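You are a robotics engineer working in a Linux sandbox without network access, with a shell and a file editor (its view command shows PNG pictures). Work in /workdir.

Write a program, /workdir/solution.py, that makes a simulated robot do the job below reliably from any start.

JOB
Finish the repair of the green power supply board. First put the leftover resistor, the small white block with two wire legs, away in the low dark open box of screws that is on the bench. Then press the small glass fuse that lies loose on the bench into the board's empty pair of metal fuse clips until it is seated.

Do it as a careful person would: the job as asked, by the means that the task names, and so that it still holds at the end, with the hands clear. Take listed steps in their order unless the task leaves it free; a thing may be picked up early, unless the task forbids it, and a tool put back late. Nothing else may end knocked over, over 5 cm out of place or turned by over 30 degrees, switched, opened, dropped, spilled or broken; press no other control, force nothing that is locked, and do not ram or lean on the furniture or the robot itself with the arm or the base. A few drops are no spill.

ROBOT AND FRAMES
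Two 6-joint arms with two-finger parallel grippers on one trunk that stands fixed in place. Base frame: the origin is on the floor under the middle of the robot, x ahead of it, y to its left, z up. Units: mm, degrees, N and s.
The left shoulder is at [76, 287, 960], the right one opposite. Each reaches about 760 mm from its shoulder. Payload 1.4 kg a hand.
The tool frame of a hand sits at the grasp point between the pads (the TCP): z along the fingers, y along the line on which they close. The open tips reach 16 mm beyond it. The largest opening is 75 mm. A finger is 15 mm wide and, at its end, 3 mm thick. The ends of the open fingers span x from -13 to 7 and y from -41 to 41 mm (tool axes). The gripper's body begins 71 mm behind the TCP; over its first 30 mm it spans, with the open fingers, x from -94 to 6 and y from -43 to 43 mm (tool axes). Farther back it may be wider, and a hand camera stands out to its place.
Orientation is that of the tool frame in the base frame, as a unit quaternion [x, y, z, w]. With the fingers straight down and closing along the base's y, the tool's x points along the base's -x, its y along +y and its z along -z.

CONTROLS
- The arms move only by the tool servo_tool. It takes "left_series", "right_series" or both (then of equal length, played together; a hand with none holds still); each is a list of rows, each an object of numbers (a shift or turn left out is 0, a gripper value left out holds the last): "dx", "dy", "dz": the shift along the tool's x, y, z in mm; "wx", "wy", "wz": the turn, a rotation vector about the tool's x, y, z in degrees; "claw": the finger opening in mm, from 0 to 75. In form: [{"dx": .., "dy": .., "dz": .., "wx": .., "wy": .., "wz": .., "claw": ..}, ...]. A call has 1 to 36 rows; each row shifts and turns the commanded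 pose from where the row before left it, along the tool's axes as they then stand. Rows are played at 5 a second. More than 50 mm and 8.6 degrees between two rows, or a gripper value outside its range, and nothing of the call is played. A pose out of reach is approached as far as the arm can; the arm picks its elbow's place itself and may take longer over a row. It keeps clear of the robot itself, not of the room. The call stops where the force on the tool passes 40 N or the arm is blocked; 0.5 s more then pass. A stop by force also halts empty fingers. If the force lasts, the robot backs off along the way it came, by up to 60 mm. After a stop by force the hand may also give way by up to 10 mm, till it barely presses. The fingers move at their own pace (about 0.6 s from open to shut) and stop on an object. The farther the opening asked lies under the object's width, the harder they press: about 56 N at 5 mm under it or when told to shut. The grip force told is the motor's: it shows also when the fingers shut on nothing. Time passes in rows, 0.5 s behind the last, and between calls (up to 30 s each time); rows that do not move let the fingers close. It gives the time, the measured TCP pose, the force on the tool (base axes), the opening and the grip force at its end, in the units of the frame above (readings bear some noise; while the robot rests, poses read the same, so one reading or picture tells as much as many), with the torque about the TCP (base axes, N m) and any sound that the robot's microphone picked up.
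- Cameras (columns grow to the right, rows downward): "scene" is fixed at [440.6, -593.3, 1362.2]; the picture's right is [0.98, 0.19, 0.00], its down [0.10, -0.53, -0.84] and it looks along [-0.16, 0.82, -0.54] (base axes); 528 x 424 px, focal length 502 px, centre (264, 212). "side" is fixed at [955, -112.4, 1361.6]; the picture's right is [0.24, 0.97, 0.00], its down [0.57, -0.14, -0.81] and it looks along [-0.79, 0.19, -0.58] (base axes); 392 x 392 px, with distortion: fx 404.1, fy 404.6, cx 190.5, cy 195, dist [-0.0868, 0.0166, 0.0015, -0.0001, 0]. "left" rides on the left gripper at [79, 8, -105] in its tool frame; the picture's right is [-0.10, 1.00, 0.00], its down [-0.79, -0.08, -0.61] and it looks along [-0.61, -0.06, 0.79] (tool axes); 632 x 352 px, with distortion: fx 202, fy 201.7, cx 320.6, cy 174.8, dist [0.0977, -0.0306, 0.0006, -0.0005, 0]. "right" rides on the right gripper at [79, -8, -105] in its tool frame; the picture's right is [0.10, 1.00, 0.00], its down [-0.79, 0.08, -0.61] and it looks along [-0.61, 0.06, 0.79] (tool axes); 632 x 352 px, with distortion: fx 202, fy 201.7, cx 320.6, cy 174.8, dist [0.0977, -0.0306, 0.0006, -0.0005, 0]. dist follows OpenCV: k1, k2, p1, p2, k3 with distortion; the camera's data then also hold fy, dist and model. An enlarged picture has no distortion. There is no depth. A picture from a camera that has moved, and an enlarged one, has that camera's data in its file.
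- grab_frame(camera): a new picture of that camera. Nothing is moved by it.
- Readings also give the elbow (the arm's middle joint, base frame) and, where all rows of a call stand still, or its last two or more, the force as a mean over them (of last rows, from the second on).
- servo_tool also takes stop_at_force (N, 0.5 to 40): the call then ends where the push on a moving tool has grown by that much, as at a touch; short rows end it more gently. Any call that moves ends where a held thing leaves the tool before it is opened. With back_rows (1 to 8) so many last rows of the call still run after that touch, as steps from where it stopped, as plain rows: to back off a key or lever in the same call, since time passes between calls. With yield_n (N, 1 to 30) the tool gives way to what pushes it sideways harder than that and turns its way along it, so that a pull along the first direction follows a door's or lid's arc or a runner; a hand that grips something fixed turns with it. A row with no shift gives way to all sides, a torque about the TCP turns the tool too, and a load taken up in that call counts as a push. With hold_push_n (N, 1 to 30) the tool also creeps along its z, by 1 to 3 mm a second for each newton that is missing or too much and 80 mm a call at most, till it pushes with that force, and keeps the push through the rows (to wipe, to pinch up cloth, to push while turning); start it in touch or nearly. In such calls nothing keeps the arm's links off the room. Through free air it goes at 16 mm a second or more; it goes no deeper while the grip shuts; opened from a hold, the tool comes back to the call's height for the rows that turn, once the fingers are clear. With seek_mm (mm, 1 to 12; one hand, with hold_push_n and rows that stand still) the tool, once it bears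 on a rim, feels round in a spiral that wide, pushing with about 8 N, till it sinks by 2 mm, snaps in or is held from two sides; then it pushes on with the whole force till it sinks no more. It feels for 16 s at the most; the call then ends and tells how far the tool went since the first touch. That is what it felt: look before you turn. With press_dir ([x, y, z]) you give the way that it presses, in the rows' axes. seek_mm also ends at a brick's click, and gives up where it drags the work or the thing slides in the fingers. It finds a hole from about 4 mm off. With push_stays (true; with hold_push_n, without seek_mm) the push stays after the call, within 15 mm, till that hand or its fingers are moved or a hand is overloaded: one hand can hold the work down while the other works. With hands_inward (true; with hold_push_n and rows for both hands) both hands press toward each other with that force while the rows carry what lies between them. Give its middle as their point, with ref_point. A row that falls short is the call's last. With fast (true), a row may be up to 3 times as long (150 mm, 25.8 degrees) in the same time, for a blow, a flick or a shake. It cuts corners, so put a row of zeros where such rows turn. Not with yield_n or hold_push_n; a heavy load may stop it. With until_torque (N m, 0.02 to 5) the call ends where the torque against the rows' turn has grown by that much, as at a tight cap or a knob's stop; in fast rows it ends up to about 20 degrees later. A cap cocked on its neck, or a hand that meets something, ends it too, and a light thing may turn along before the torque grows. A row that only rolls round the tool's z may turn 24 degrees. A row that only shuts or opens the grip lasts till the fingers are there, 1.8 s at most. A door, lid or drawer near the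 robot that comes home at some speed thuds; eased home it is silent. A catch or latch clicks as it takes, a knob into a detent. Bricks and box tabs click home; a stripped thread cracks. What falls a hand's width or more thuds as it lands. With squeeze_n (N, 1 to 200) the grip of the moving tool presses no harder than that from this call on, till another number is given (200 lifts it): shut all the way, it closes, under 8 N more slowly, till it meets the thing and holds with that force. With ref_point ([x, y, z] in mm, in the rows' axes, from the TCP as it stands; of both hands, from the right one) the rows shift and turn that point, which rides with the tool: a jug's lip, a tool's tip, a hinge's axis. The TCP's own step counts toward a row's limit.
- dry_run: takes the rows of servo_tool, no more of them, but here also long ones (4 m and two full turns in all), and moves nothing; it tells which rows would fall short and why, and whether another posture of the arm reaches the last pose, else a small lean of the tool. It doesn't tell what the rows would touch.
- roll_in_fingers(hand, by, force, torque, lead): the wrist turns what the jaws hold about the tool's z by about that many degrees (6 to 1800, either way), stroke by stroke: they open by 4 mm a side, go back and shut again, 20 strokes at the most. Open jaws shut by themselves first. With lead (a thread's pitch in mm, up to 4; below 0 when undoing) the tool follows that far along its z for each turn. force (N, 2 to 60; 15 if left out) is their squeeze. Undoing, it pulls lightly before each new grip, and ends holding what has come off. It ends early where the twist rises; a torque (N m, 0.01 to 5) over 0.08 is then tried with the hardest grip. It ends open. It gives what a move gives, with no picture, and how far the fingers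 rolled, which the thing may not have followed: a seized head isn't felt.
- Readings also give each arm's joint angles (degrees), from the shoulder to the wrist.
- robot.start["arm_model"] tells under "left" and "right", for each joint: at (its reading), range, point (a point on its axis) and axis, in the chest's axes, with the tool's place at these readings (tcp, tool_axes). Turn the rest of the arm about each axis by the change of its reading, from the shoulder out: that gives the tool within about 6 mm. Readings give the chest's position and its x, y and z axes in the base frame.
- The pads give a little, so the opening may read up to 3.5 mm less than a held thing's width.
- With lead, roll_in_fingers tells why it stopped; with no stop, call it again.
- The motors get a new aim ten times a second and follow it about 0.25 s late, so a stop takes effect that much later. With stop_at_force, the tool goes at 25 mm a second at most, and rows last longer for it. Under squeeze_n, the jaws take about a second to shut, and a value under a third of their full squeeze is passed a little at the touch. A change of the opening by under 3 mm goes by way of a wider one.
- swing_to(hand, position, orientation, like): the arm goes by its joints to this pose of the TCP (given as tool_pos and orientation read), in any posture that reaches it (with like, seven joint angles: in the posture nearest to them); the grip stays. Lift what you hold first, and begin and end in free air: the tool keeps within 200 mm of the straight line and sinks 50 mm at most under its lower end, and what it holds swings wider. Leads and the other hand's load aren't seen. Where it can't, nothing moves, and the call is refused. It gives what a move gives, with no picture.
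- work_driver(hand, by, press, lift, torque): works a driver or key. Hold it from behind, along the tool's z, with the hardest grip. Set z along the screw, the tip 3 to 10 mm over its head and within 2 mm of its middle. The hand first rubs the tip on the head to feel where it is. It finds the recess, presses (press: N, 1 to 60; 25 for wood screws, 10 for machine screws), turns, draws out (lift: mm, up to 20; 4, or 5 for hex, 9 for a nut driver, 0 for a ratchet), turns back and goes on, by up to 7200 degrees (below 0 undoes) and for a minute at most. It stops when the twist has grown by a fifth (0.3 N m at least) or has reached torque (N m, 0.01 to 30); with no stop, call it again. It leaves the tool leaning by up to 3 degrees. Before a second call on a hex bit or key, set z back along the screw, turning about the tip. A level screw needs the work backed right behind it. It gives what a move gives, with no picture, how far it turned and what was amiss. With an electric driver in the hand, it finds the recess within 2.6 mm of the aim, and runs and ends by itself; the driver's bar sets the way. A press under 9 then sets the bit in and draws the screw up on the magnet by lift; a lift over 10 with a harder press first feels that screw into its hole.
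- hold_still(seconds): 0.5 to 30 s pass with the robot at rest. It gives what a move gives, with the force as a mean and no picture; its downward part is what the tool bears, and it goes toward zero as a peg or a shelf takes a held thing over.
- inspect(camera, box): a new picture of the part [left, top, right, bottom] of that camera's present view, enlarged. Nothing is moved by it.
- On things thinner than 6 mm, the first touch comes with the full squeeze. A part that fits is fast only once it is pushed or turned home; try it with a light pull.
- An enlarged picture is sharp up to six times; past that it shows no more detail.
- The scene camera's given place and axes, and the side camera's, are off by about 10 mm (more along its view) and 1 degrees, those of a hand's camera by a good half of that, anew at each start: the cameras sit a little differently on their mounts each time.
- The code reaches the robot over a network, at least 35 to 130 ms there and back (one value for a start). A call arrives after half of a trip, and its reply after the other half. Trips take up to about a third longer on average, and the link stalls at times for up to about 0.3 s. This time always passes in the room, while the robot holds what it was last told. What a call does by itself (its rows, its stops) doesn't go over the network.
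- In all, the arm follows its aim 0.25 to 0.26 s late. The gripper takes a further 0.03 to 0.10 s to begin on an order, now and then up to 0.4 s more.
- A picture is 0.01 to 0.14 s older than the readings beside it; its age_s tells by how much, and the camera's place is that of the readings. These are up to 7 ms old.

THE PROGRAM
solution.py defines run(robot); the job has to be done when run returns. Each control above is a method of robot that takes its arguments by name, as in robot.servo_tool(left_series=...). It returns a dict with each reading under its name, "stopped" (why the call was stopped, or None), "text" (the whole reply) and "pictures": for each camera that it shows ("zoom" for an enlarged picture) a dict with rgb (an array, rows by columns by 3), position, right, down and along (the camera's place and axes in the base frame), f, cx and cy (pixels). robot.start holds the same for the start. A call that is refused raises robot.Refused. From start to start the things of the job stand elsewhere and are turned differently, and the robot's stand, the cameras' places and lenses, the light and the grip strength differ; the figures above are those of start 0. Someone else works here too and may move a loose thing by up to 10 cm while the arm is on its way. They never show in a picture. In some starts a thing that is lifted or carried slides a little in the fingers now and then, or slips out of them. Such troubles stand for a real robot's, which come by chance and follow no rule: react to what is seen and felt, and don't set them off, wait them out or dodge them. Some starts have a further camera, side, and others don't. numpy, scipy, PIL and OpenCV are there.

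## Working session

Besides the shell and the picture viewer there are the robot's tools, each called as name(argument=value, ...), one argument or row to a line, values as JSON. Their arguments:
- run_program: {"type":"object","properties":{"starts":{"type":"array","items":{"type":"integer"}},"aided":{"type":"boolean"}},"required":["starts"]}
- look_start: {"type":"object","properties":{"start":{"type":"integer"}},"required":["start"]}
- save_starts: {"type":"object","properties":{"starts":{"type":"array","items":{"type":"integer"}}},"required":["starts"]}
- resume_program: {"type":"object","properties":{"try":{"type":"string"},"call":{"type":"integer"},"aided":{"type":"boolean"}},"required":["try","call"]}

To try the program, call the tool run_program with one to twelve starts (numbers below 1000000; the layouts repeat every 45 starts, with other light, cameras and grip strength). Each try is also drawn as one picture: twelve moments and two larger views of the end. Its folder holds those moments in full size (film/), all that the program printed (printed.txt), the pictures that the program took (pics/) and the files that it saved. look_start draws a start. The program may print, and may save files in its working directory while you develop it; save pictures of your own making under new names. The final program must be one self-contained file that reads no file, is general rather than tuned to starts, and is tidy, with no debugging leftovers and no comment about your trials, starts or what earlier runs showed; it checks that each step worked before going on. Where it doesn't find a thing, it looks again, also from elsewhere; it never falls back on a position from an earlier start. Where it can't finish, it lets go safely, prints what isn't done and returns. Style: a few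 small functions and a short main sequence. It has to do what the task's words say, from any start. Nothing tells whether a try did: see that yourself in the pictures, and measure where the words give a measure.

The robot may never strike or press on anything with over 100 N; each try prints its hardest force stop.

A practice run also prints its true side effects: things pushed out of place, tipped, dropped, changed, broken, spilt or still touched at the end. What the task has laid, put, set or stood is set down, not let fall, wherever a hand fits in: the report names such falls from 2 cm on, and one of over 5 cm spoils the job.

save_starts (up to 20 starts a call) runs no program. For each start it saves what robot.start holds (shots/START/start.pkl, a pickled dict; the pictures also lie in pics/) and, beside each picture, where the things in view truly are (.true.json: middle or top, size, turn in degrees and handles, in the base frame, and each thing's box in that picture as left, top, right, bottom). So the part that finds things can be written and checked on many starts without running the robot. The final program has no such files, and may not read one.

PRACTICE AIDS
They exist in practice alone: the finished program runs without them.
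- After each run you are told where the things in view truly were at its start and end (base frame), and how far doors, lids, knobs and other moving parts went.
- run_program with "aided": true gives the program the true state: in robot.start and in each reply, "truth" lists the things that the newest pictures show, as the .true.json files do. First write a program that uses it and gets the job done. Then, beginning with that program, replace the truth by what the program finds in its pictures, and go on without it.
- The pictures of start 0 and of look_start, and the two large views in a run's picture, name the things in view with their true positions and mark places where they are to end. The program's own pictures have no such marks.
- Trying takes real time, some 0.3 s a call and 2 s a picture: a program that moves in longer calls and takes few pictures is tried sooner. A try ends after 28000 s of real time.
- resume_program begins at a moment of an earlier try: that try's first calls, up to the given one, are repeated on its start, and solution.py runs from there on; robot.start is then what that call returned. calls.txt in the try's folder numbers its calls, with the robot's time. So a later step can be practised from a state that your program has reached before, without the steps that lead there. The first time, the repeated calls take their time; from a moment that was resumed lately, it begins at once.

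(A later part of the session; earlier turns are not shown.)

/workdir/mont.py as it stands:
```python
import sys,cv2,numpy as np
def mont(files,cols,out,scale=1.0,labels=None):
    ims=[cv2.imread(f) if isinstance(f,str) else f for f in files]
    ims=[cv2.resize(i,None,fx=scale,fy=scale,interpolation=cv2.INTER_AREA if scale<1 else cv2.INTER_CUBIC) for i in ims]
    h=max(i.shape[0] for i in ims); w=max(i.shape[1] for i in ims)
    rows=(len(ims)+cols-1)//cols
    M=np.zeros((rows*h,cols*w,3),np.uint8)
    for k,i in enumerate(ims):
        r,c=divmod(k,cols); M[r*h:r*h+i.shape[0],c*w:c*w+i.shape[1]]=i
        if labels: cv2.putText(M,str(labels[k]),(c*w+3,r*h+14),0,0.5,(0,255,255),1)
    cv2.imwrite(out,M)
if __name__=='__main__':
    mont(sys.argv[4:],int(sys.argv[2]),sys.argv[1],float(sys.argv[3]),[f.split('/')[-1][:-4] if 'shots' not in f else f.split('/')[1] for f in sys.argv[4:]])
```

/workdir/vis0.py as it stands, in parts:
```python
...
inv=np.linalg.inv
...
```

View /workdir/v/a.png

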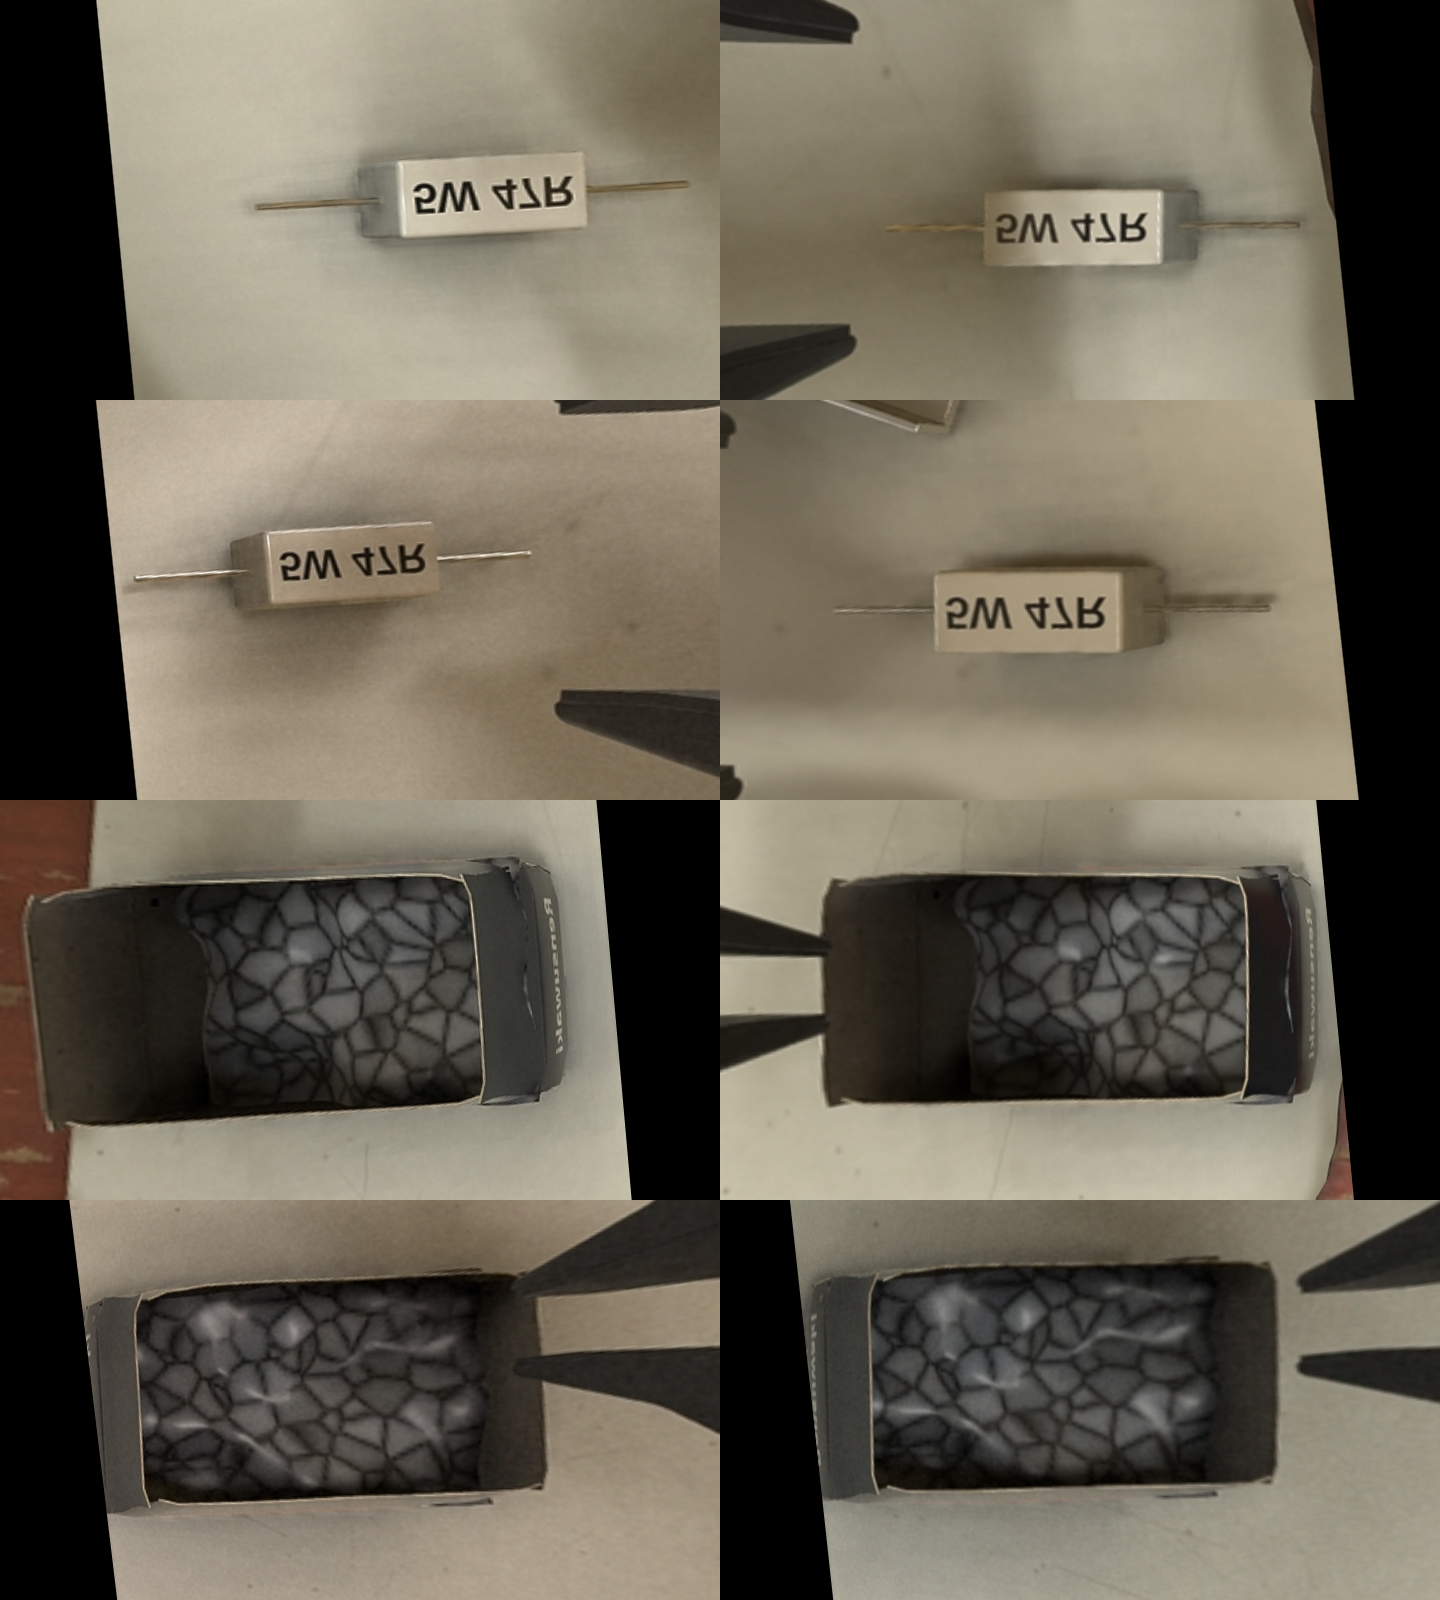

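```bash
mkdir -p /workdir/src; cd /workdir; cat > src/a_base.py <<'E'
"""Put the leftover resistor into the box of screws, then seat the fuse in the board's clips.

Lengths are in mm, angles in degrees, poses are 4 x 4 matrices in the base frame. The arms'
readings are only roughly true, so each target is measured again from the hand that works on it.
"""
import cv2
import numpy as np
from numpy.linalg import inv, norm
from scipy.optimize import least_squares
from scipy.spatial import cKDTree
from scipy.spatial.transform import Rotation

BENCH = 780.0                       # height of the bench top
UP = np.array([0.0, 0.0, 1.0])
DOWN = np.diag([-1.0, 1.0, -1.0])   # fingers straight down, camera toward the robot
TIP = np.array([7.0, 0.0, 16.0])    # between the pads' corners next to the camera (tool axes)
RANDOM = np.random.default_rng(0)


class Trouble(Exception):
    """A step did not work out."""


def turn(x=0.0, y=0.0, z=0.0):
    return Rotation.from_rotvec([x, y, z], degrees=True).as_matrix()


def angles(rotation):
    return Rotation.from_matrix(rotation).as_rotvec(degrees=True)


def frame(rotation=np.eye(3), place=(0, 0, 0)):
    pose = np.eye(4)
    pose[:3, :3], pose[:3, 3] = rotation, place
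    return pose


def at(pose, points=(0, 0, 0)):
    return np.asarray(points, float) @ pose[:3, :3].T + pose[:3, 3]


def heading(pose):
    return np.degrees(np.arctan2(pose[1, 0], pose[0, 0]))


def unit(vectors):
    return vectors / norm(vectors, axis=-1, keepdims=True)


E
cat > src/b_vision.py <<'E'
# ---------------------------------------------------------------- seeing
# A shape is a list of point pairs on a thing: (a, b, weight for "a is brighter than b",
# weight for "a differs from b"). It is placed where the picture agrees with it best.

def shape(pairs):
    a, b, brighter, differs = (np.array(column, np.float32) for column in zip(*pairs))
    total = np.abs(brighter).sum() + differs.clip(0).sum()
    return np.r_[a, b], brighter / total, differs / total


def calm_ring(length, width, height):
    ring = [(length * np.cos(a), width * np.sin(a), height) for a in np.radians(range(0, 360, 15))]
    return [(a, b, 0, -1.5) for a, b in zip(ring, ring[1:] + ring[:1])]


def fuse_shape():
    pairs = [((x * end, 3.3 * side, 0), (x * end, 1.9 * side, 0), .5, .5)
             for x in (5.6, 6.9, 8.1, 9.4) for end in (-1, 1) for side in (-1, 1)]
    for a in np.radians([-55, -35, -12, 12, 35, 55]):
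        y, z = 2.6 * np.sin(a), 2.6 * np.cos(a)
        pairs += [((x + d, y, z), (x - d, y, z), .5, .5) for x, d in ((5, -.7), (-5, .7), (-10, -.7))]
        pairs += [((10.7, y, -z), (9.3, y, -z), .5, .5), ((10.7, y, z), (9.3, y, z), 0, .5)]
    return pairs


def resistor_shape():
    pairs = []
    for side in (-1, 1):
        for x in np.linspace(-9, 9, 10):
            pairs += [((x, 3.6 * side, 4.5), (x, 1.0 * side, 4.5), 1, 0),
                      ((x, 3.9 * side, 4.5), (x, 5.6 * side, 4.5), .3, .5)]
        pairs += [((10.2 * side, y, 4.5), (11.8 * side, y, 4.5), .3, .5) for y in (-3.8, -2.6, 2.6, 3.8)]
        pairs += [((x * side, 0, 0), (x * side, y, 0), 0, .7) for x in range(16, 27, 2) for y in (-1.5, 1.5)]
    return pairs + calm_ring(33, 16, -4.5)


def box_shape():
    pairs = []
    for side in (-1, 1):
        edge = [(x, 27.5 * side, 0, side) for x in np.linspace(-44, 44, 10)]
        edge += [(51 * side, y, side, 0) for y in np.linspace(-22, 22, 7)]
        for x, y, u, v in edge:
            pairs += [((x, y, 0), (x - 3 * u, y - 3 * v, 0), 1, 0),
                      ((x + 12 * u, y + 12 * v, -52), (x - 2 * u, y - 2 * v, -52), .4, 0),
                      ((x + 30 * u, y + 30 * v, 0), (x - 8 * u, y - 8 * v, 0), .3, 0),
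                      ((x * 1.9, y * 3, -52), (x * .9, y * .9, -45), .3, 0)]
    return pairs


def finger_shape(opening):
    outline = [((7, y, 16), (0, 0, 1)) for y in (.5, 1)] + [((7, y, 16.7), (0, 0, 1)) for y in (2, 2.7)]
    outline += [((x, 0, 16), (0, -1, 0)) for x in (6.5, 5, 3, 1, -1, -3)]
    outline += [((7, 3.7 + .23 * (15 - z), z), (0, 1, 0)) for z in (15, 13, 10, 7, 4, 0)]
    return [(*(np.multiply(np.add(point, (0, opening / 2, 0)) + np.multiply(out, d), (1, side, 1)) - TIP
               for d in (gap, -min(gap, 1))), 1, 0) for point, out in outline for side in (-1, 1) for gap in (.4, 2.5)]


FUSE, BARE_FUSE = shape(fuse_shape() + calm_ring(15, 7.5, 0)), shape(fuse_shape())
RESISTOR, BOX = shape(resistor_shape()), shape(box_shape())


class View:
    """An enlarged picture from a hand camera."""

    def __init__(self, picture, camera):
        self.rgb = picture['rgb'].astype(np.float32)
        self.shade = cv2.GaussianBlur(np.log(self.rgb[..., 2] + 8), (0, 0), .8)
        self.lens = np.array([[picture['f'], 0, picture['cx'] - .5], [0, picture['f'], picture['cy'] - .5], [0, 0, 1]])
        self.camera, self.eye = camera, at(camera)
        self.matrix = self.lens @ inv(camera)[:3]

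    def flat(self, plane, size, scale):
        """The picture laid onto a plane around its origin, and the map from its pixels to ours."""
        grid = [[1 / scale, 0, -size[0] / 2], [0, 1 / scale, -size[1] / 2], [0, 0, 1]]
        warp = (self.matrix @ plane)[:, [0, 1, 3]] @ grid
        return cv2.warpPerspective(self.rgb, warp, (int(size[0] * scale), int(size[1] * scale)),
                                   flags=cv2.INTER_LINEAR | cv2.WARP_INVERSE_MAP), warp

    def agreement(self, model, rotations, places):
        points, brighter, differs = model
        if model is FUSE or model is BARE_FUSE:     # a cylinder shows the same side from all round
            axis, toward = rotations[..., 0], self.eye - places
            axis = axis * np.sign((axis * toward).sum(1, keepdims=True))
            across = unit(np.cross(toward, axis))
            rotations = np.stack([axis, across, np.cross(axis, across)], -1)
        seen = (self.matrix[:, :3] @ rotations).astype(np.float32) @ points.T
        seen += ((places - self.eye) @ self.matrix[:, :3].T)[..., None]
        shade = cv2.remap(self.shade, seen[:, 0] / seen[:, 2], seen[:, 1] / seen[:, 2], cv2.INTER_LINEAR,
                          borderValue=np.nan)
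        step = np.nan_to_num(shade[:, :len(brighter)] - shade[:, len(brighter):])
        step /= np.abs(step) + .2
        return step @ brighter + np.abs(step) @ differs

    def fit(self, model, guess, across, depth, turns):
        """The best pose of a shape within these spreads about a guess, and how well it agrees."""
        ray = unit(at(guess) - self.eye)
        side = unit(np.cross(ray, self.camera[:3, 1]))
        spread = np.r_[across, across, depth, turns]

        def poses(trials):
            turned = Rotation.from_euler('xyz', trials[:, 3:] * spread[3:], degrees=True).as_matrix()
            return guess[:3, :3] @ turned, at(guess) + trials[:, :3] * spread[:3] @ [side, np.cross(ray, side), ray]

        trials = RANDOM.uniform(-1, 1, (3000, 6))
        for shrink in np.geomspace(.3, .01, 12):
            marks = self.agreement(model, *poses(trials)) - .01 * (trials[:, 2:5] ** 2).sum(1)
            best = trials[np.argsort(-marks)[:25]]
            first, second, third = best[RANDOM.integers(25, size=(3, 500))]
            trials = np.r_[best, first + .5 * (second - third) + RANDOM.normal(0, shrink, (500, 6))].clip(-1.2, 1.2)
        rotations, places = poses(best[:1])
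        return frame(rotations[0], places[0]), marks.max()


def spots(view, height, measure, count):
    """The places at this height over the work area where a measure of the picture peaks."""
    plane, size = frame(place=(450, 0, height)), (400, 1000)
    image, _ = view.flat(plane, size, 1)
    inside = cv2.erode(np.uint8(image.sum(2) > 0), np.ones((5, 5)))
    marks = measure(image, inside) * inside
    y, x = np.nonzero((marks == cv2.dilate(marks, np.ones((21, 21)))) & (marks > 0))
    return [at(plane, (x[i] - size[0] / 2, y[i] - size[1] / 2, 0)) for i in np.argsort(-marks[y, x])[:count]]


def blur(image, sigma):
    return cv2.GaussianBlur(np.float32(image), (0, 0), sigma)


def lone_speck(image, inside):
    shade = np.log(image[..., 2] + 8)
    busy = np.abs(blur(shade, .7) - blur(shade, 2)) * cv2.erode(inside, np.ones((7, 7)))
    pale = blur(image[..., 2], 10) > .35 * np.percentile(image[..., 2][inside > 0], 90)
    return pale * (blur(busy, 5) - 1.5 * blur(busy, 14))


def dark_patch(image, inside):
    grey = (image[..., 0] < 1.35 * image[..., 1]) & (image[..., 1] < 1.15 * image[..., 0])
    dark = grey & (image[..., 1] < .55 * np.percentile(image[..., 1][inside > 0], 90)) & (inside > 0)
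    return blur(dark, 22) - .7 * blur(dark, 60) - .1


def find(view, model):
    """The pose of the fuse, the resistor or the box on the bench, or None."""
    if model is BOX:
        guesses = [frame(turn(z=yaw), spot + 22 * UP) for spot in spots(view, BENCH + 30, dark_patch, 3)
                   for yaw in (0, 60, 120)]
        fits = [view.fit(model, guess, 22, 20, (5, 5, 35)) for guess in guesses]
    else:
        height = BENCH + (2.6 if model is FUSE else 4.5)
        fits = [view.fit(model, frame(place=spot), 6, 22, (0, 5, 90)) for spot in spots(view, height, lone_speck, 6)]
    return max(fits, key=lambda found: found[1], default=(None, 0))


E
cat > tv.py <<'E'
import pickle,glob,re,sys,time
exec(open('src/a_base.py').read());exec(open('src/b_vision.py').read())
from mont import mont
np.set_printoptions(precision=1,suppress=True,linewidth=200)
def campose(pic): return frame(Rotation.from_matrix(np.c_[pic['right'],pic['down'],pic['along']]).as_matrix(),pic['position'])
def tr(l,n):
    for t in l['truth'] or []:
        if t['name']==n: return t
def draw(v,model,pose,k=1):
    im=cv2.resize(v.rgb[...,::-1].astype(np.uint8),None,fx=k,fy=k,interpolation=cv2.INTER_CUBIC).copy()
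    if pose is None: return im,(0,0)
    pts,b,d=model;R=pose[:3,:3]
    if model is FUSE or model is BARE_FUSE:
        ax=R[:,0];t=v.eye-at(pose);ax=ax*np.sign(ax@t);ac=unit(np.cross(t,ax));R=np.c_[ax,ac,np.cross(ax,ac)]
    n=len(b);P=(pts[:n]+pts[n:])/2
    if model is BOX: P=pts[:n][::4]
    else: P=P[d>=0]
    u=np.c_[P@R.T+at(pose),np.ones(len(P))]@v.matrix.T;u=(u[:,:2]/u[:,2:]+.5)*k-.5
    for x,y in u: cv2.circle(im,(int(x*16),int(y*16)),16,(0,0,255),-1,cv2.LINE_AA,4)
    return im,u.mean(0)
def crop(im,c,w,h):
    x=int(np.clip(c[0]-w/2,0,im.shape[1]-w));y=int(np.clip(c[1]-h/2,0,im.shape[0]-h));return im[y:y+h,x:x+w]
def logs(pat,tag):
    for d in sorted(glob.glob(pat),key=lambda s:int(s.split('start')[-1])):
        for i,l in enumerate(pickle.load(open(d+'/log.pkl','rb'))):
            if 'pic' in l and re.search(tag,l['tag']): yield d.split('start')[-1]+':'+str(i),l
if __name__=='__main__':
    model,name={'f':(FUSE,'glass fuse'),'r':(RESISTOR,'power resistor'),'b':(BOX,'box of wood screws')}[sys.argv[1]]
    ims=[];lab=[]
    for s,l in logs('runs/010_*',sys.argv[2]):
        v=View(l['pic'],campose(l['pic']));t0=time.time();p,m=find(v,model);t=tr(l,name)
        e=None if t is None or p is None else (at(p)-t['centre'],round((heading(p)-t['yaw']+90)%180-90))
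        print(s,l['tag'],'%.2f'%m,e,'%.1fs'%(time.time()-t0))
        if model is BOX: ims.append(cv2.resize(draw(v,model,p,1)[0],None,fx=.6,fy=.6))
        else: ims.append(crop(*draw(v,model,p,2 if model is FUSE else 1),190,240))
        lab.append(s+' %.2f'%m)
    mont(ims,5 if model is BOX else 10,'v/a.png',1,lab)
E
python tv.py f _right
```

```text
1:1 survey_right 0.23 (array([121.7, 221.3,   7. ]), 51) 0.2s
1:6 tips75_right 0.26 (array([-64. , -72.5,  14.2]), 0) 0.2s
1:7 high_right 0.50 (array([ -2.1,  -6.4, -15.6]), -5) 0.2s
1:8 low_right 0.38 (array([-1. , -5.5, -5.3]), -6) 0.2s
3:1 survey_right 0.33 (array([119.8, 133.6,  -8.1]), -34) 0.2s
3:6 tips75_right 0.35 (array([-32.9, 168.5,  -7.6]), 59) 0.2s
3:7 high_right 0.38 (array([-7.8,  2.4, -3.9]), -2) 0.2s
3:8 low_right 0.40 (array([-4.8, -2.8,  3.8]), -4) 0.2s
4:1 survey_right 0.24 (array([167.7, 240.7,   2. ]), 8) 0.2s
4:6 tips75_right 0.21 (array([  3.6, 159.7, -16.1]), -1) 0.2s
4:7 high_right 0.45 (array([ 3.7, -5.1,  3.6]), -3) 0.2s
4:8 low_right 0.36 (array([3.8, 0.5, 5.9]), -3) 0.2s
5:1 survey_right 0.34 (array([ 96.9, 256.3,  11. ]), 75) 0.2s
5:6 tips75_right 0.23 None 0.2s
5:7 high_right 0.52 (array([4. , 5.1, 3.8]), -6) 0.2s
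5:8 low_right 0.33 (array([1.1, 2.5, 9.5]), -6) 0.2s
7:1 survey_right 0.33 (array([138.6, 132.7,  16.4]), 18) 0.2s
7:6 tips75_right 0.21 None 0.2s
7:7 high_right 0.47 (array([2. , 3.1, 1.7]), 2) 0.2s
7:8 low_right 0.36 (array([2. , 0.8, 4.6]), 0) 0.2s
8:1 survey_right 0.20 (array([-15.8,  35.9,   4.5]), 75) 0.2s
8:6 tips75_right 0.24 (array([ 17.6,  78.3, -18.2]), -8) 0.2s
8:7 high_right 0.26 (array([-27.8,  29.1, -21.9]), 72) 0.2s
8:8 low_right 0.33 (array([-35.7,   6.3, -23.7]), 71) 0.2s
9:1 survey_right 0.36 (array([ 69.4, 286.8, -14.2]), 61) 0.2s
9:6 tips75_right 0.23 None 0.2s
9:7 high_right 0.52 (array([-3.5, -2.4, -1.9]), 1) 0.2s
9:8 low_right 0.31 (array([-2. , -4.3,  9.1]), 1) 0.2s
11:1 survey_right 0.23 (array([-15.9,  51.7, -14.7]), -73) 0.2s
11:6 tips75_right 0.31 (array([-36.4,  64.3, -24. ]), -73) 0.2s
11:7 high_right 0.45 (array([7.2, 3.5, 6.6]), 3) 0.2s
11:8 low_right 0.46 (array([-27.7,  34.5,  14.4]), 86) 0.2s
25:1 survey_right 0.23 (array([177.5, 143.2,   5.5]), -5) 0.2s
25:6 tips75_right 0.26 None 0.2s
25:7 high_right 0.52 (array([15.5,  2.9, -2.1]), -6) 0.2s
25:8 low_right 0.42 (array([12.9,  4.1,  1.4]), -4) 0.2s
31:1 survey_right 0.35 (array([176.9, 224.5,  -1.1]), 63) 0.2s
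31:6 tips75_right 0.30 None 0.2s
31:7 high_right 0.45 (array([-4.2, -9. , 10.8]), -3) 0.2s
31:8 low_right 0.35 (array([ 4. ,  0.8, 11.3]), -2) 0.2s
```

View /workdir/v/a.png

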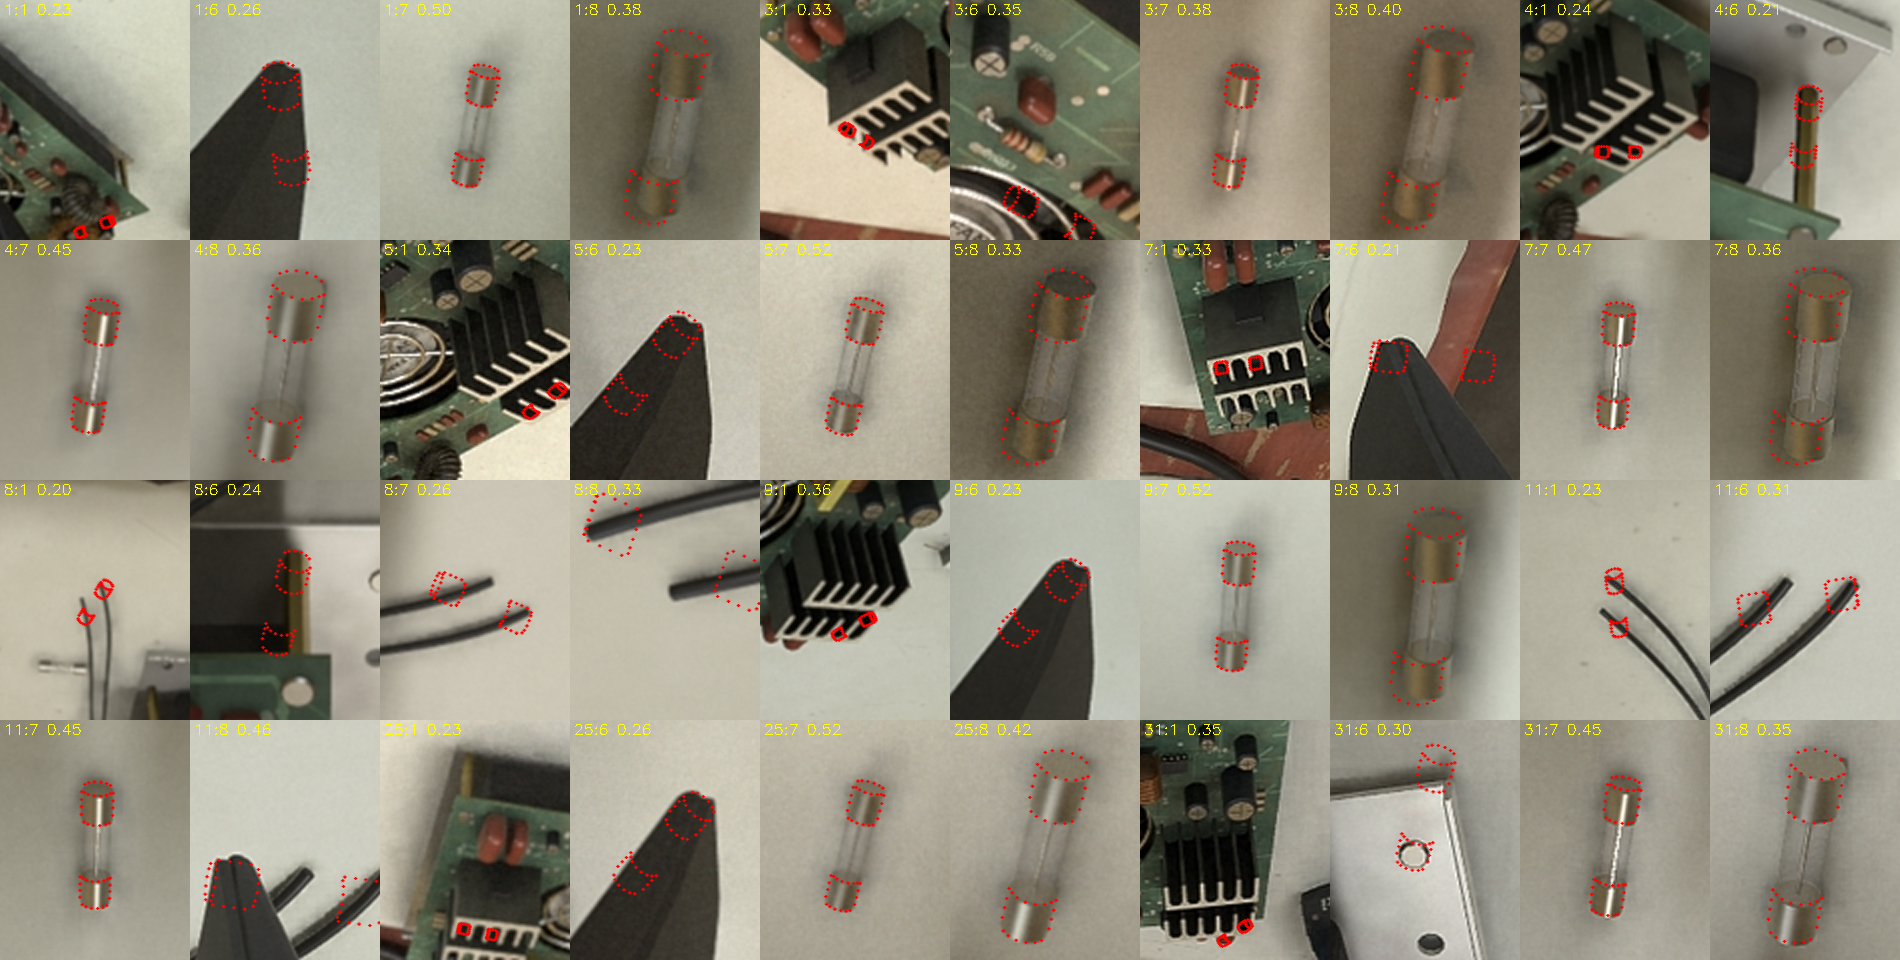

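```bash
cd /workdir; python - <<'E'
s=open('src/b_vision.py').read()
a=s.index('def fuse_shape');b=s.index('def resistor_shape')
s=s[:a]+'''def fuse_shape():
    pairs = []
    for d in (.35, .7):
        pairs += [((x * end, (2.6 + d) * side, 0), (x * end, (2.6 - d) * side, 0), .7, .2)
                  for x in (5.6, 6.9, 8.1, 9.4) for end in (-1, 1) for side in (-1, 1)]
        for a in np.radians([-58, -42, -20, 20, 42, 58]):
            y, z = 2.6 * np.sin(a), 2.6 * np.cos(a)
            pairs += [((x + e, y, z), (x - e, y, z), .7, .3) for x, e in ((5, -d), (-5, d), (-10, -d))]
            pairs += [((10 + d, y, -z), (10 - d, y, -z), .7, .2), ((10 + d, y, z), (10 - d, y, z), 0, .4)]
    return pairs


'''+s[b:]
a=s.index('def lone_speck');b=s.index('def dark_patch')
s=s[:a]+'''def lone_speck(image, inside):
    """Fine detail on the pale bench, away from anything big that is dark or coloured."""
    red, green, blue = image.transpose(2, 0, 1)
    around = cv2.morphologyEx(green, cv2.MORPH_CLOSE, np.ones((9, 9)))
    other = (green < np.maximum(.38 * np.percentile(green[inside > 0], 90), .55 * around)) | (red > 1.5 * green)
    _, labels, sizes, _ = cv2.connectedComponentsWithStats(np.uint8(other | (green > 1.2 * red)))
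    clutter = np.uint8((sizes[:, 2:4].max(1) > 36)[labels] & (labels > 0))
    free = 1 - cv2.dilate(cv2.morphologyEx(clutter, cv2.MORPH_CLOSE, np.ones((7, 7))), np.ones((7, 7)))
    shade = np.log(blue + 8)
    busy = np.abs(blur(shade, .7) - blur(shade, 2)) * free
    return free * (blur(busy, 5) - 1.5 * blur(busy, 14)) * blur(free, 20) ** 2


'''+s[b:]
s=s.replace('step /= np.abs(step) + .2','step /= np.abs(step) + .12')
s=s.replace("range(0, 360, 15))]","range(0, 360, 10))]")
open('src/b_vision.py','w').write(s)
E
cat > tv2.py <<'E'
from tv import *
for tag,name in (('survey_right','glass fuse'),('survey_left','power resistor'),('high_right','glass fuse'),('high_left','power resistor')):
  for s,l in logs('runs/010_*',tag):
    v=View(l['pic'],campose(l['pic']));t=tr(l,name)
    S=spots(v,783,lone_speck,5)
    print(s,tag,[int(norm(p-t['centre'])) for p in S] if t else None)
E
python tv2.py; python tv.py f '(5|h|w)_right' | cut -c1-70
```

```text
1:1 survey_right [227, 96, 31, 124, 268]
3:1 survey_right [191, 257, 303, 163, 11]
4:1 survey_right [164, 273, 181, 17, 16]
5:1 survey_right [286, 14, 23, 286, 161]
7:1 survey_right [11, 282, 8, 335, 296]
8:1 survey_right [39, 231, 247, 51, 89]
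9:1 survey_right [195, 263, 13, 116, 165]
11:1 survey_right [18, 21, 243, 208, 99]
25:1 survey_right [243, 28, 16, 289, 331]
31:1 survey_right [205, 12, 5, 287, 34]
1:0 survey_left [19, 177, 235, 145, 152]
3:0 survey_left [46, 191, 224, 292, 326]
4:0 survey_left [26, 185, 202, 310, 304]
5:0 survey_left [22, 326, 352, 393, 461]
7:0 survey_left [18, 237, 310, 276, 298]
8:0 survey_left [15, 207, 239, 174, 303]
9:0 survey_left [12, 78, 138, 117, 144]
11:0 survey_left [11, 300, 229, 198, 100]
25:0 survey_left [28, 244, 228, 167, 331]
31:0 survey_left [481, 206, 154, 110, 125]
1:7 high_right [6, 6, 104, 44, 84]
3:7 high_right [9, 38, 45, 95, 79]
4:7 high_right [10, 6, 113, 86, 101]
5:7 high_right [5, 11, 78, 106, 61]
7:7 high_right [3, 88, 87, 88, 79]
8:7 high_right [24, 13, 48, 72, 47]
9:7 high_right [9, 5, 111, 42, 88]
11:7 high_right [8, 85, 84, 90, 109]
25:7 high_right [16, 19, 88, 71, 44]
31:7 high_right [5, 11, 53, 37, 99]
1:3 high_left [8, 70, 107, 73, 99]
3:3 high_left [19, 115, 100, 106, 46]
4:3 high_left [13, 98, 120, 56, 61]
5:3 high_left [12, 65, 48, 73, 109]
7:3 high_left [9, 97, 107, 75, 117]
8:3 high_left [5, 39, 55, 59, 69]
9:3 high_left [8, 107, 116, 101, 132]
11:3 high_left [3, 77, 87, 116, 43]
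25:3 high_left [3, 44, 121, 55, 102]
31:3 high_left [3, 44, 81, 66, 47]
1:6 tips75_right 0.05 (array([ 59.1, -60.8,   1.9]), 66) 0.3s
1:7 high_right 0.56 (array([ -2.3,  -6.4, -15.7]), -6) 0.3s
1:8 low_right 0.44 (array([-1.1, -5.5, -5.8]), -5) 0.3s
3:6 tips75_right 0.38 (array([-16.7,  94. ,  18.4]), 33) 0.3s
3:7 high_right 0.46 (array([-8.2,  4.1, -7.5]), -2) 0.3s
3:8 low_right 0.43 (array([-5.2, -1. ,  0.9]), -3) 0.3s
4:6 tips75_right 0.21 (array([ 10.8, 131.6,  -0.9]), 56) 0.3s
4:7 high_right 0.51 (array([ 3.5, -3.5,  0.1]), -2) 0.3s
4:8 low_right 0.40 (array([3.4, 0.8, 6.6]), -5) 0.3s
5:6 tips75_right 0.06 None 0.3s
5:7 high_right 0.57 (array([4. , 4.3, 1. ]), -7) 0.3s
5:8 low_right 0.39 (array([1. , 2.7, 9. ]), -7) 0.3s
7:6 tips75_right 0.16 None 0.3s
7:7 high_right 0.54 (array([ 1.8,  5.4, -3.5]), 2) 0.3s
7:8 low_right 0.39 (array([1.8, 0.7, 4.6]), -1) 0.3s
8:6 tips75_right 0.23 (array([ 13.6, 137.2, -17.5]), -58) 0.3s
8:7 high_right 0.38 (array([ 7.3, 13.6,  1.8]), 18) 0.3s
8:8 low_right 0.39 (array([ 1.9, 22.4, 14.1]), -3) 0.3s
9:6 tips75_right 0.18 None 0.3s
9:7 high_right 0.56 (array([-3.6, -2.9, -3. ]), 1) 0.3s
9:8 low_right 0.34 (array([-2. , -3.8,  8.4]), 0) 0.3s
11:6 tips75_right 0.21 (array([-34.2, 106.7, -18.9]), 3) 0.3s
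11:7 high_right 0.53 (array([7.1, 6.2, 1.4]), 4) 0.3s
11:8 low_right 0.38 (array([ 5.6, -1.3, 14.5]), 2) 0.3s
25:6 tips75_right 0.17 None 0.3s
25:7 high_right 0.58 (array([15.1,  3.8, -0.6]), -5) 0.3s
25:8 low_right 0.48 (array([12.7,  4.9,  2.4]), -5) 0.3s
31:6 tips75_right 0.28 None 0.3s
31:7 high_right 0.53 (array([ -4.2, -10. ,  13.2]), -1) 0.3s
31:8 low_right 0.39 (array([ 4. ,  1.7, 12.5]), -3) 0.3s
```

View /workdir/v/a.png

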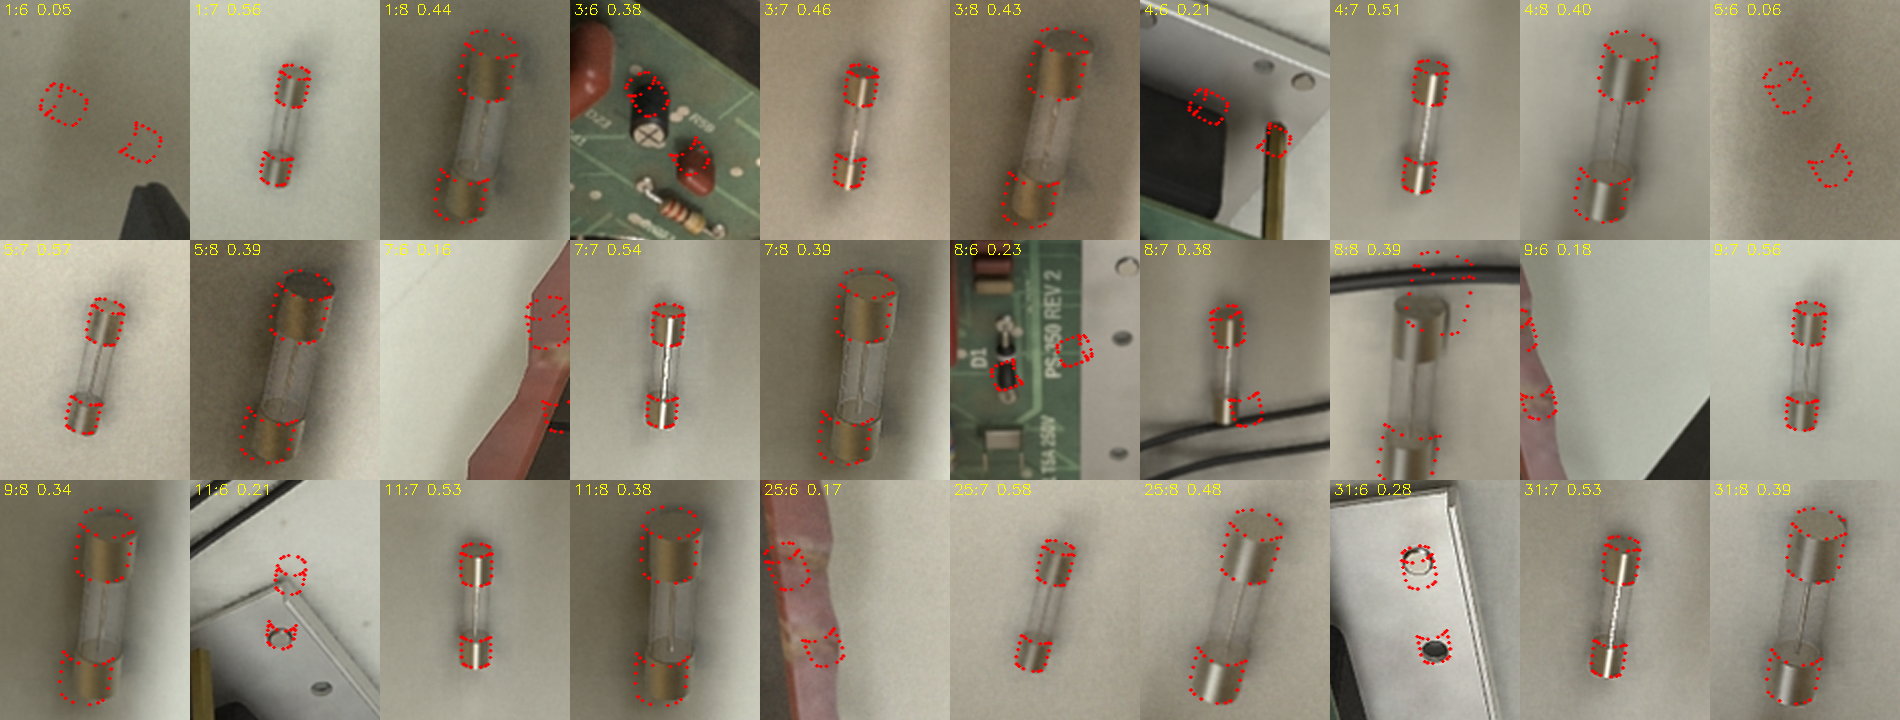

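```bash
cd /workdir; python - <<'E'
s=open('src/b_vision.py').read()
s=s.replace('''    marks = measure(image, inside) * inside
''','''    white = np.percentile(image[inside > 0], 90, axis=0)
    marks = measure(*(image / white).transpose(2, 0, 1), inside) * inside
''')
a=s.index('def lone_speck');b=s.index('def find(')
s=s[:a]+'''def lone_speck(red, green, blue, inside):
    """Fine detail on the pale bench, away from anything big that is dark or coloured."""
    dark = green < np.maximum(.38, .55 * cv2.morphologyEx(green, cv2.MORPH_CLOSE, np.ones((9, 9))))
    _, labels, sizes, _ = cv2.connectedComponentsWithStats(np.uint8(dark | (red > 1.3 * green) | (green > 1.15 * red)))
    clutter = np.uint8((sizes[:, 2:4].max(1) > 36)[labels] & (labels > 0))
    free = 1 - cv2.dilate(cv2.morphologyEx(clutter, cv2.MORPH_CLOSE, np.ones((11, 11))), np.ones((9, 9)))
    shade = np.log(blue + .04)
    busy = np.abs(blur(shade, .7) - blur(shade, 2)) * free
    return free * (blur(busy, 5) - 1.5 * blur(busy, 14)) * blur(free, 20) ** 3


def dark_patch(red, green, blue, inside):
    """A grey-black area about as big as the box."""
    dark = (green < .55) & (red < 1.25 * green) & (green < 1.12 * red) & (inside > 0)
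    return blur(dark, 22) - .7 * blur(dark, 60) - .1


'''+s[b:]
s=s.replace('(3000, 6)','(6000, 6)').replace('frame(place=spot), 6, 22','frame(place=spot), 9, 22')
open('src/b_vision.py','w').write(s)
E
python tv2.py | head -10; python tv.py f '(5|h|w)_right' | awk '{printf "%s %s; ",$1,$3}'; echo; python tv.py r '_left' | cut -c1-70
```

```text
1:1 survey_right [31, 226, 94, 125, 169]
3:1 survey_right [303, 257, 192, 11, 164]
4:1 survey_right [165, 17, 16, 273, 124]
5:1 survey_right [14, 23, 286, 350, 99]
7:1 survey_right [11, 8, 282, 366, 336]
8:1 survey_right [39, 51, 87, 230, 37]
9:1 survey_right [195, 13, 263, 164, 117]
11:1 survey_right [18, 21, 100, 135, 207]
25:1 survey_right [243, 28, 16, 287, 328]
31:1 survey_right [205, 12, 5, 34, 172]
1:6 0.22; 1:7 0.56; 1:8 0.43; 3:6 0.17; 3:7 0.45; 3:8 0.44; 4:6 0.23; 4:7 0.51; 4:8 0.39; 5:6 0.23; 5:7 0.57; 5:8 0.39; 7:6 0.13; 7:7 0.54; 7:8 0.39; 8:6 0.22; 8:7 0.38; 8:8 0.39; 9:6 0.08; 9:7 0.56; 9:8 0.34; 11:6 0.22; 11:7 0.53; 11:8 0.37; 25:6 0.17; 25:7 0.57; 25:8 0.48; 31:6 0.28; 31:7 0.53; 31:8 0.39; 
1:0 survey_left 0.46 (array([  7.5,  10.5, -13.8]), 2) 0.4s
1:2 tips75_left 0.32 (array([-26.7, -62.5,  12.5]), -64) 0.4s
1:3 high_left 0.50 (array([ 8.2,  3.8, -3.3]), 3) 0.4s
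1:4 low_left 0.47 (array([6.8, 6.5, 4.8]), 2) 0.2s
3:0 survey_left 0.60 (array([44.9, -4.8,  1.3]), -3) 0.4s
3:2 tips75_left 0.47 (array([ 27.2,  13.5, -12.2]), -3) 0.4s
3:3 high_left 0.62 (array([16. ,  8.2,  2.7]), -3) 0.4s
3:4 low_left 0.56 (array([14.1,  7.9,  0.4]), -3) 0.4s
4:0 survey_left 0.51 (array([24.9, -2.3,  2. ]), 0) 0.4s
4:2 tips75_left 0.39 (array([ 20.3, -12.5,  -7.6]), -1) 0.4s
4:3 high_left 0.50 (array([14.2, -9. ,  1.3]), -1) 0.4s
4:4 low_left 0.42 (array([11.4, -9.8,  0.8]), -1) 0.5s
5:0 survey_left 0.50 (array([ -0.6, -18.3, -11. ]), 2) 0.4s
5:2 tips75_left 0.28 (array([-16.5,  51.6,  -3.5]), 2) 0.5s
5:3 high_left 0.52 (array([ 7.2, -5.1, -9.5]), 1) 0.4s
5:4 low_left 0.50 (array([ 4.6, -4.9, -3.6]), 1) 0.4s
7:0 survey_left 0.55 (array([ 16.1, -10.2,  -3.9]), -1) 0.4s
7:2 tips75_left 0.44 (array([48.1, 65.8, -3.2]), -17) 0.4s
7:3 high_left 0.44 (array([ 5.3, -4.2, -1.3]), 0) 0.4s
7:4 low_left 0.54 (array([30.6, 64. ,  5.2]), -20) 0.4s
8:0 survey_left 0.49 (array([  8.9, -12.1,  -1.1]), -5) 0.4s
8:2 tips75_left 0.29 (array([-41.4, -31.7,  -4.9]), 10) 0.4s
8:3 high_left 0.52 (array([ 1.6, -2.2, -6.3]), -3) 0.4s
8:4 low_left 0.46 (array([ 4.2, -1.7, -7.9]), 0) 0.4s
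9:0 survey_left 0.32 (array([ 1. ,  7.1, -8.5]), -5) 0.4s
9:2 tips75_left 0.22 (array([46.6, 69.2,  9. ]), -19) 0.4s
9:3 high_left 0.50 (array([ -2.3,  19.2, -17.2]), -1) 0.4s
9:4 low_left 0.44 (array([  2.2, -15.2,  -8.2]), -4) 0.4s
11:0 survey_left 0.48 (array([ -3.1, -14.8,  -0.6]), -2) 0.4s
11:2 tips75_left 0.23 (array([  23.4, -130.4,   16.7]), 14) 0.4s
11:3 high_left 0.56 (array([-1.2, -8.4, -1.6]), -3) 0.4s
11:4 low_left 0.52 (array([-2.4, -3.8,  2.6]), -3) 0.4s
25:0 survey_left 0.36 (array([ -4. ,  10. , -12.4]), -3) 0.4s
25:2 tips75_left 0.35 (array([ 106.6, -126.3,  -12.3]), -4) 0.4s
25:3 high_left 0.52 (array([-0.4, -2.5, -7.7]), -4) 0.4s
25:4 low_left 0.50 (array([-2. , -6. , -7.5]), -4) 0.4s
31:0 survey_left 0.24 (array([136.2,  40.5,  23.5]), 66) 0.3s
31:2 tips75_left 0.30 (array([ -42.8, -154.7,  -11.5]), 2) 0.4s
31:3 high_left 0.54 (array([ 0.9, -1.5,  3.9]), -1) 0.4s
31:4 low_left 0.51 (array([-0.4, -0.5, 10.1]), 0) 0.3s
```

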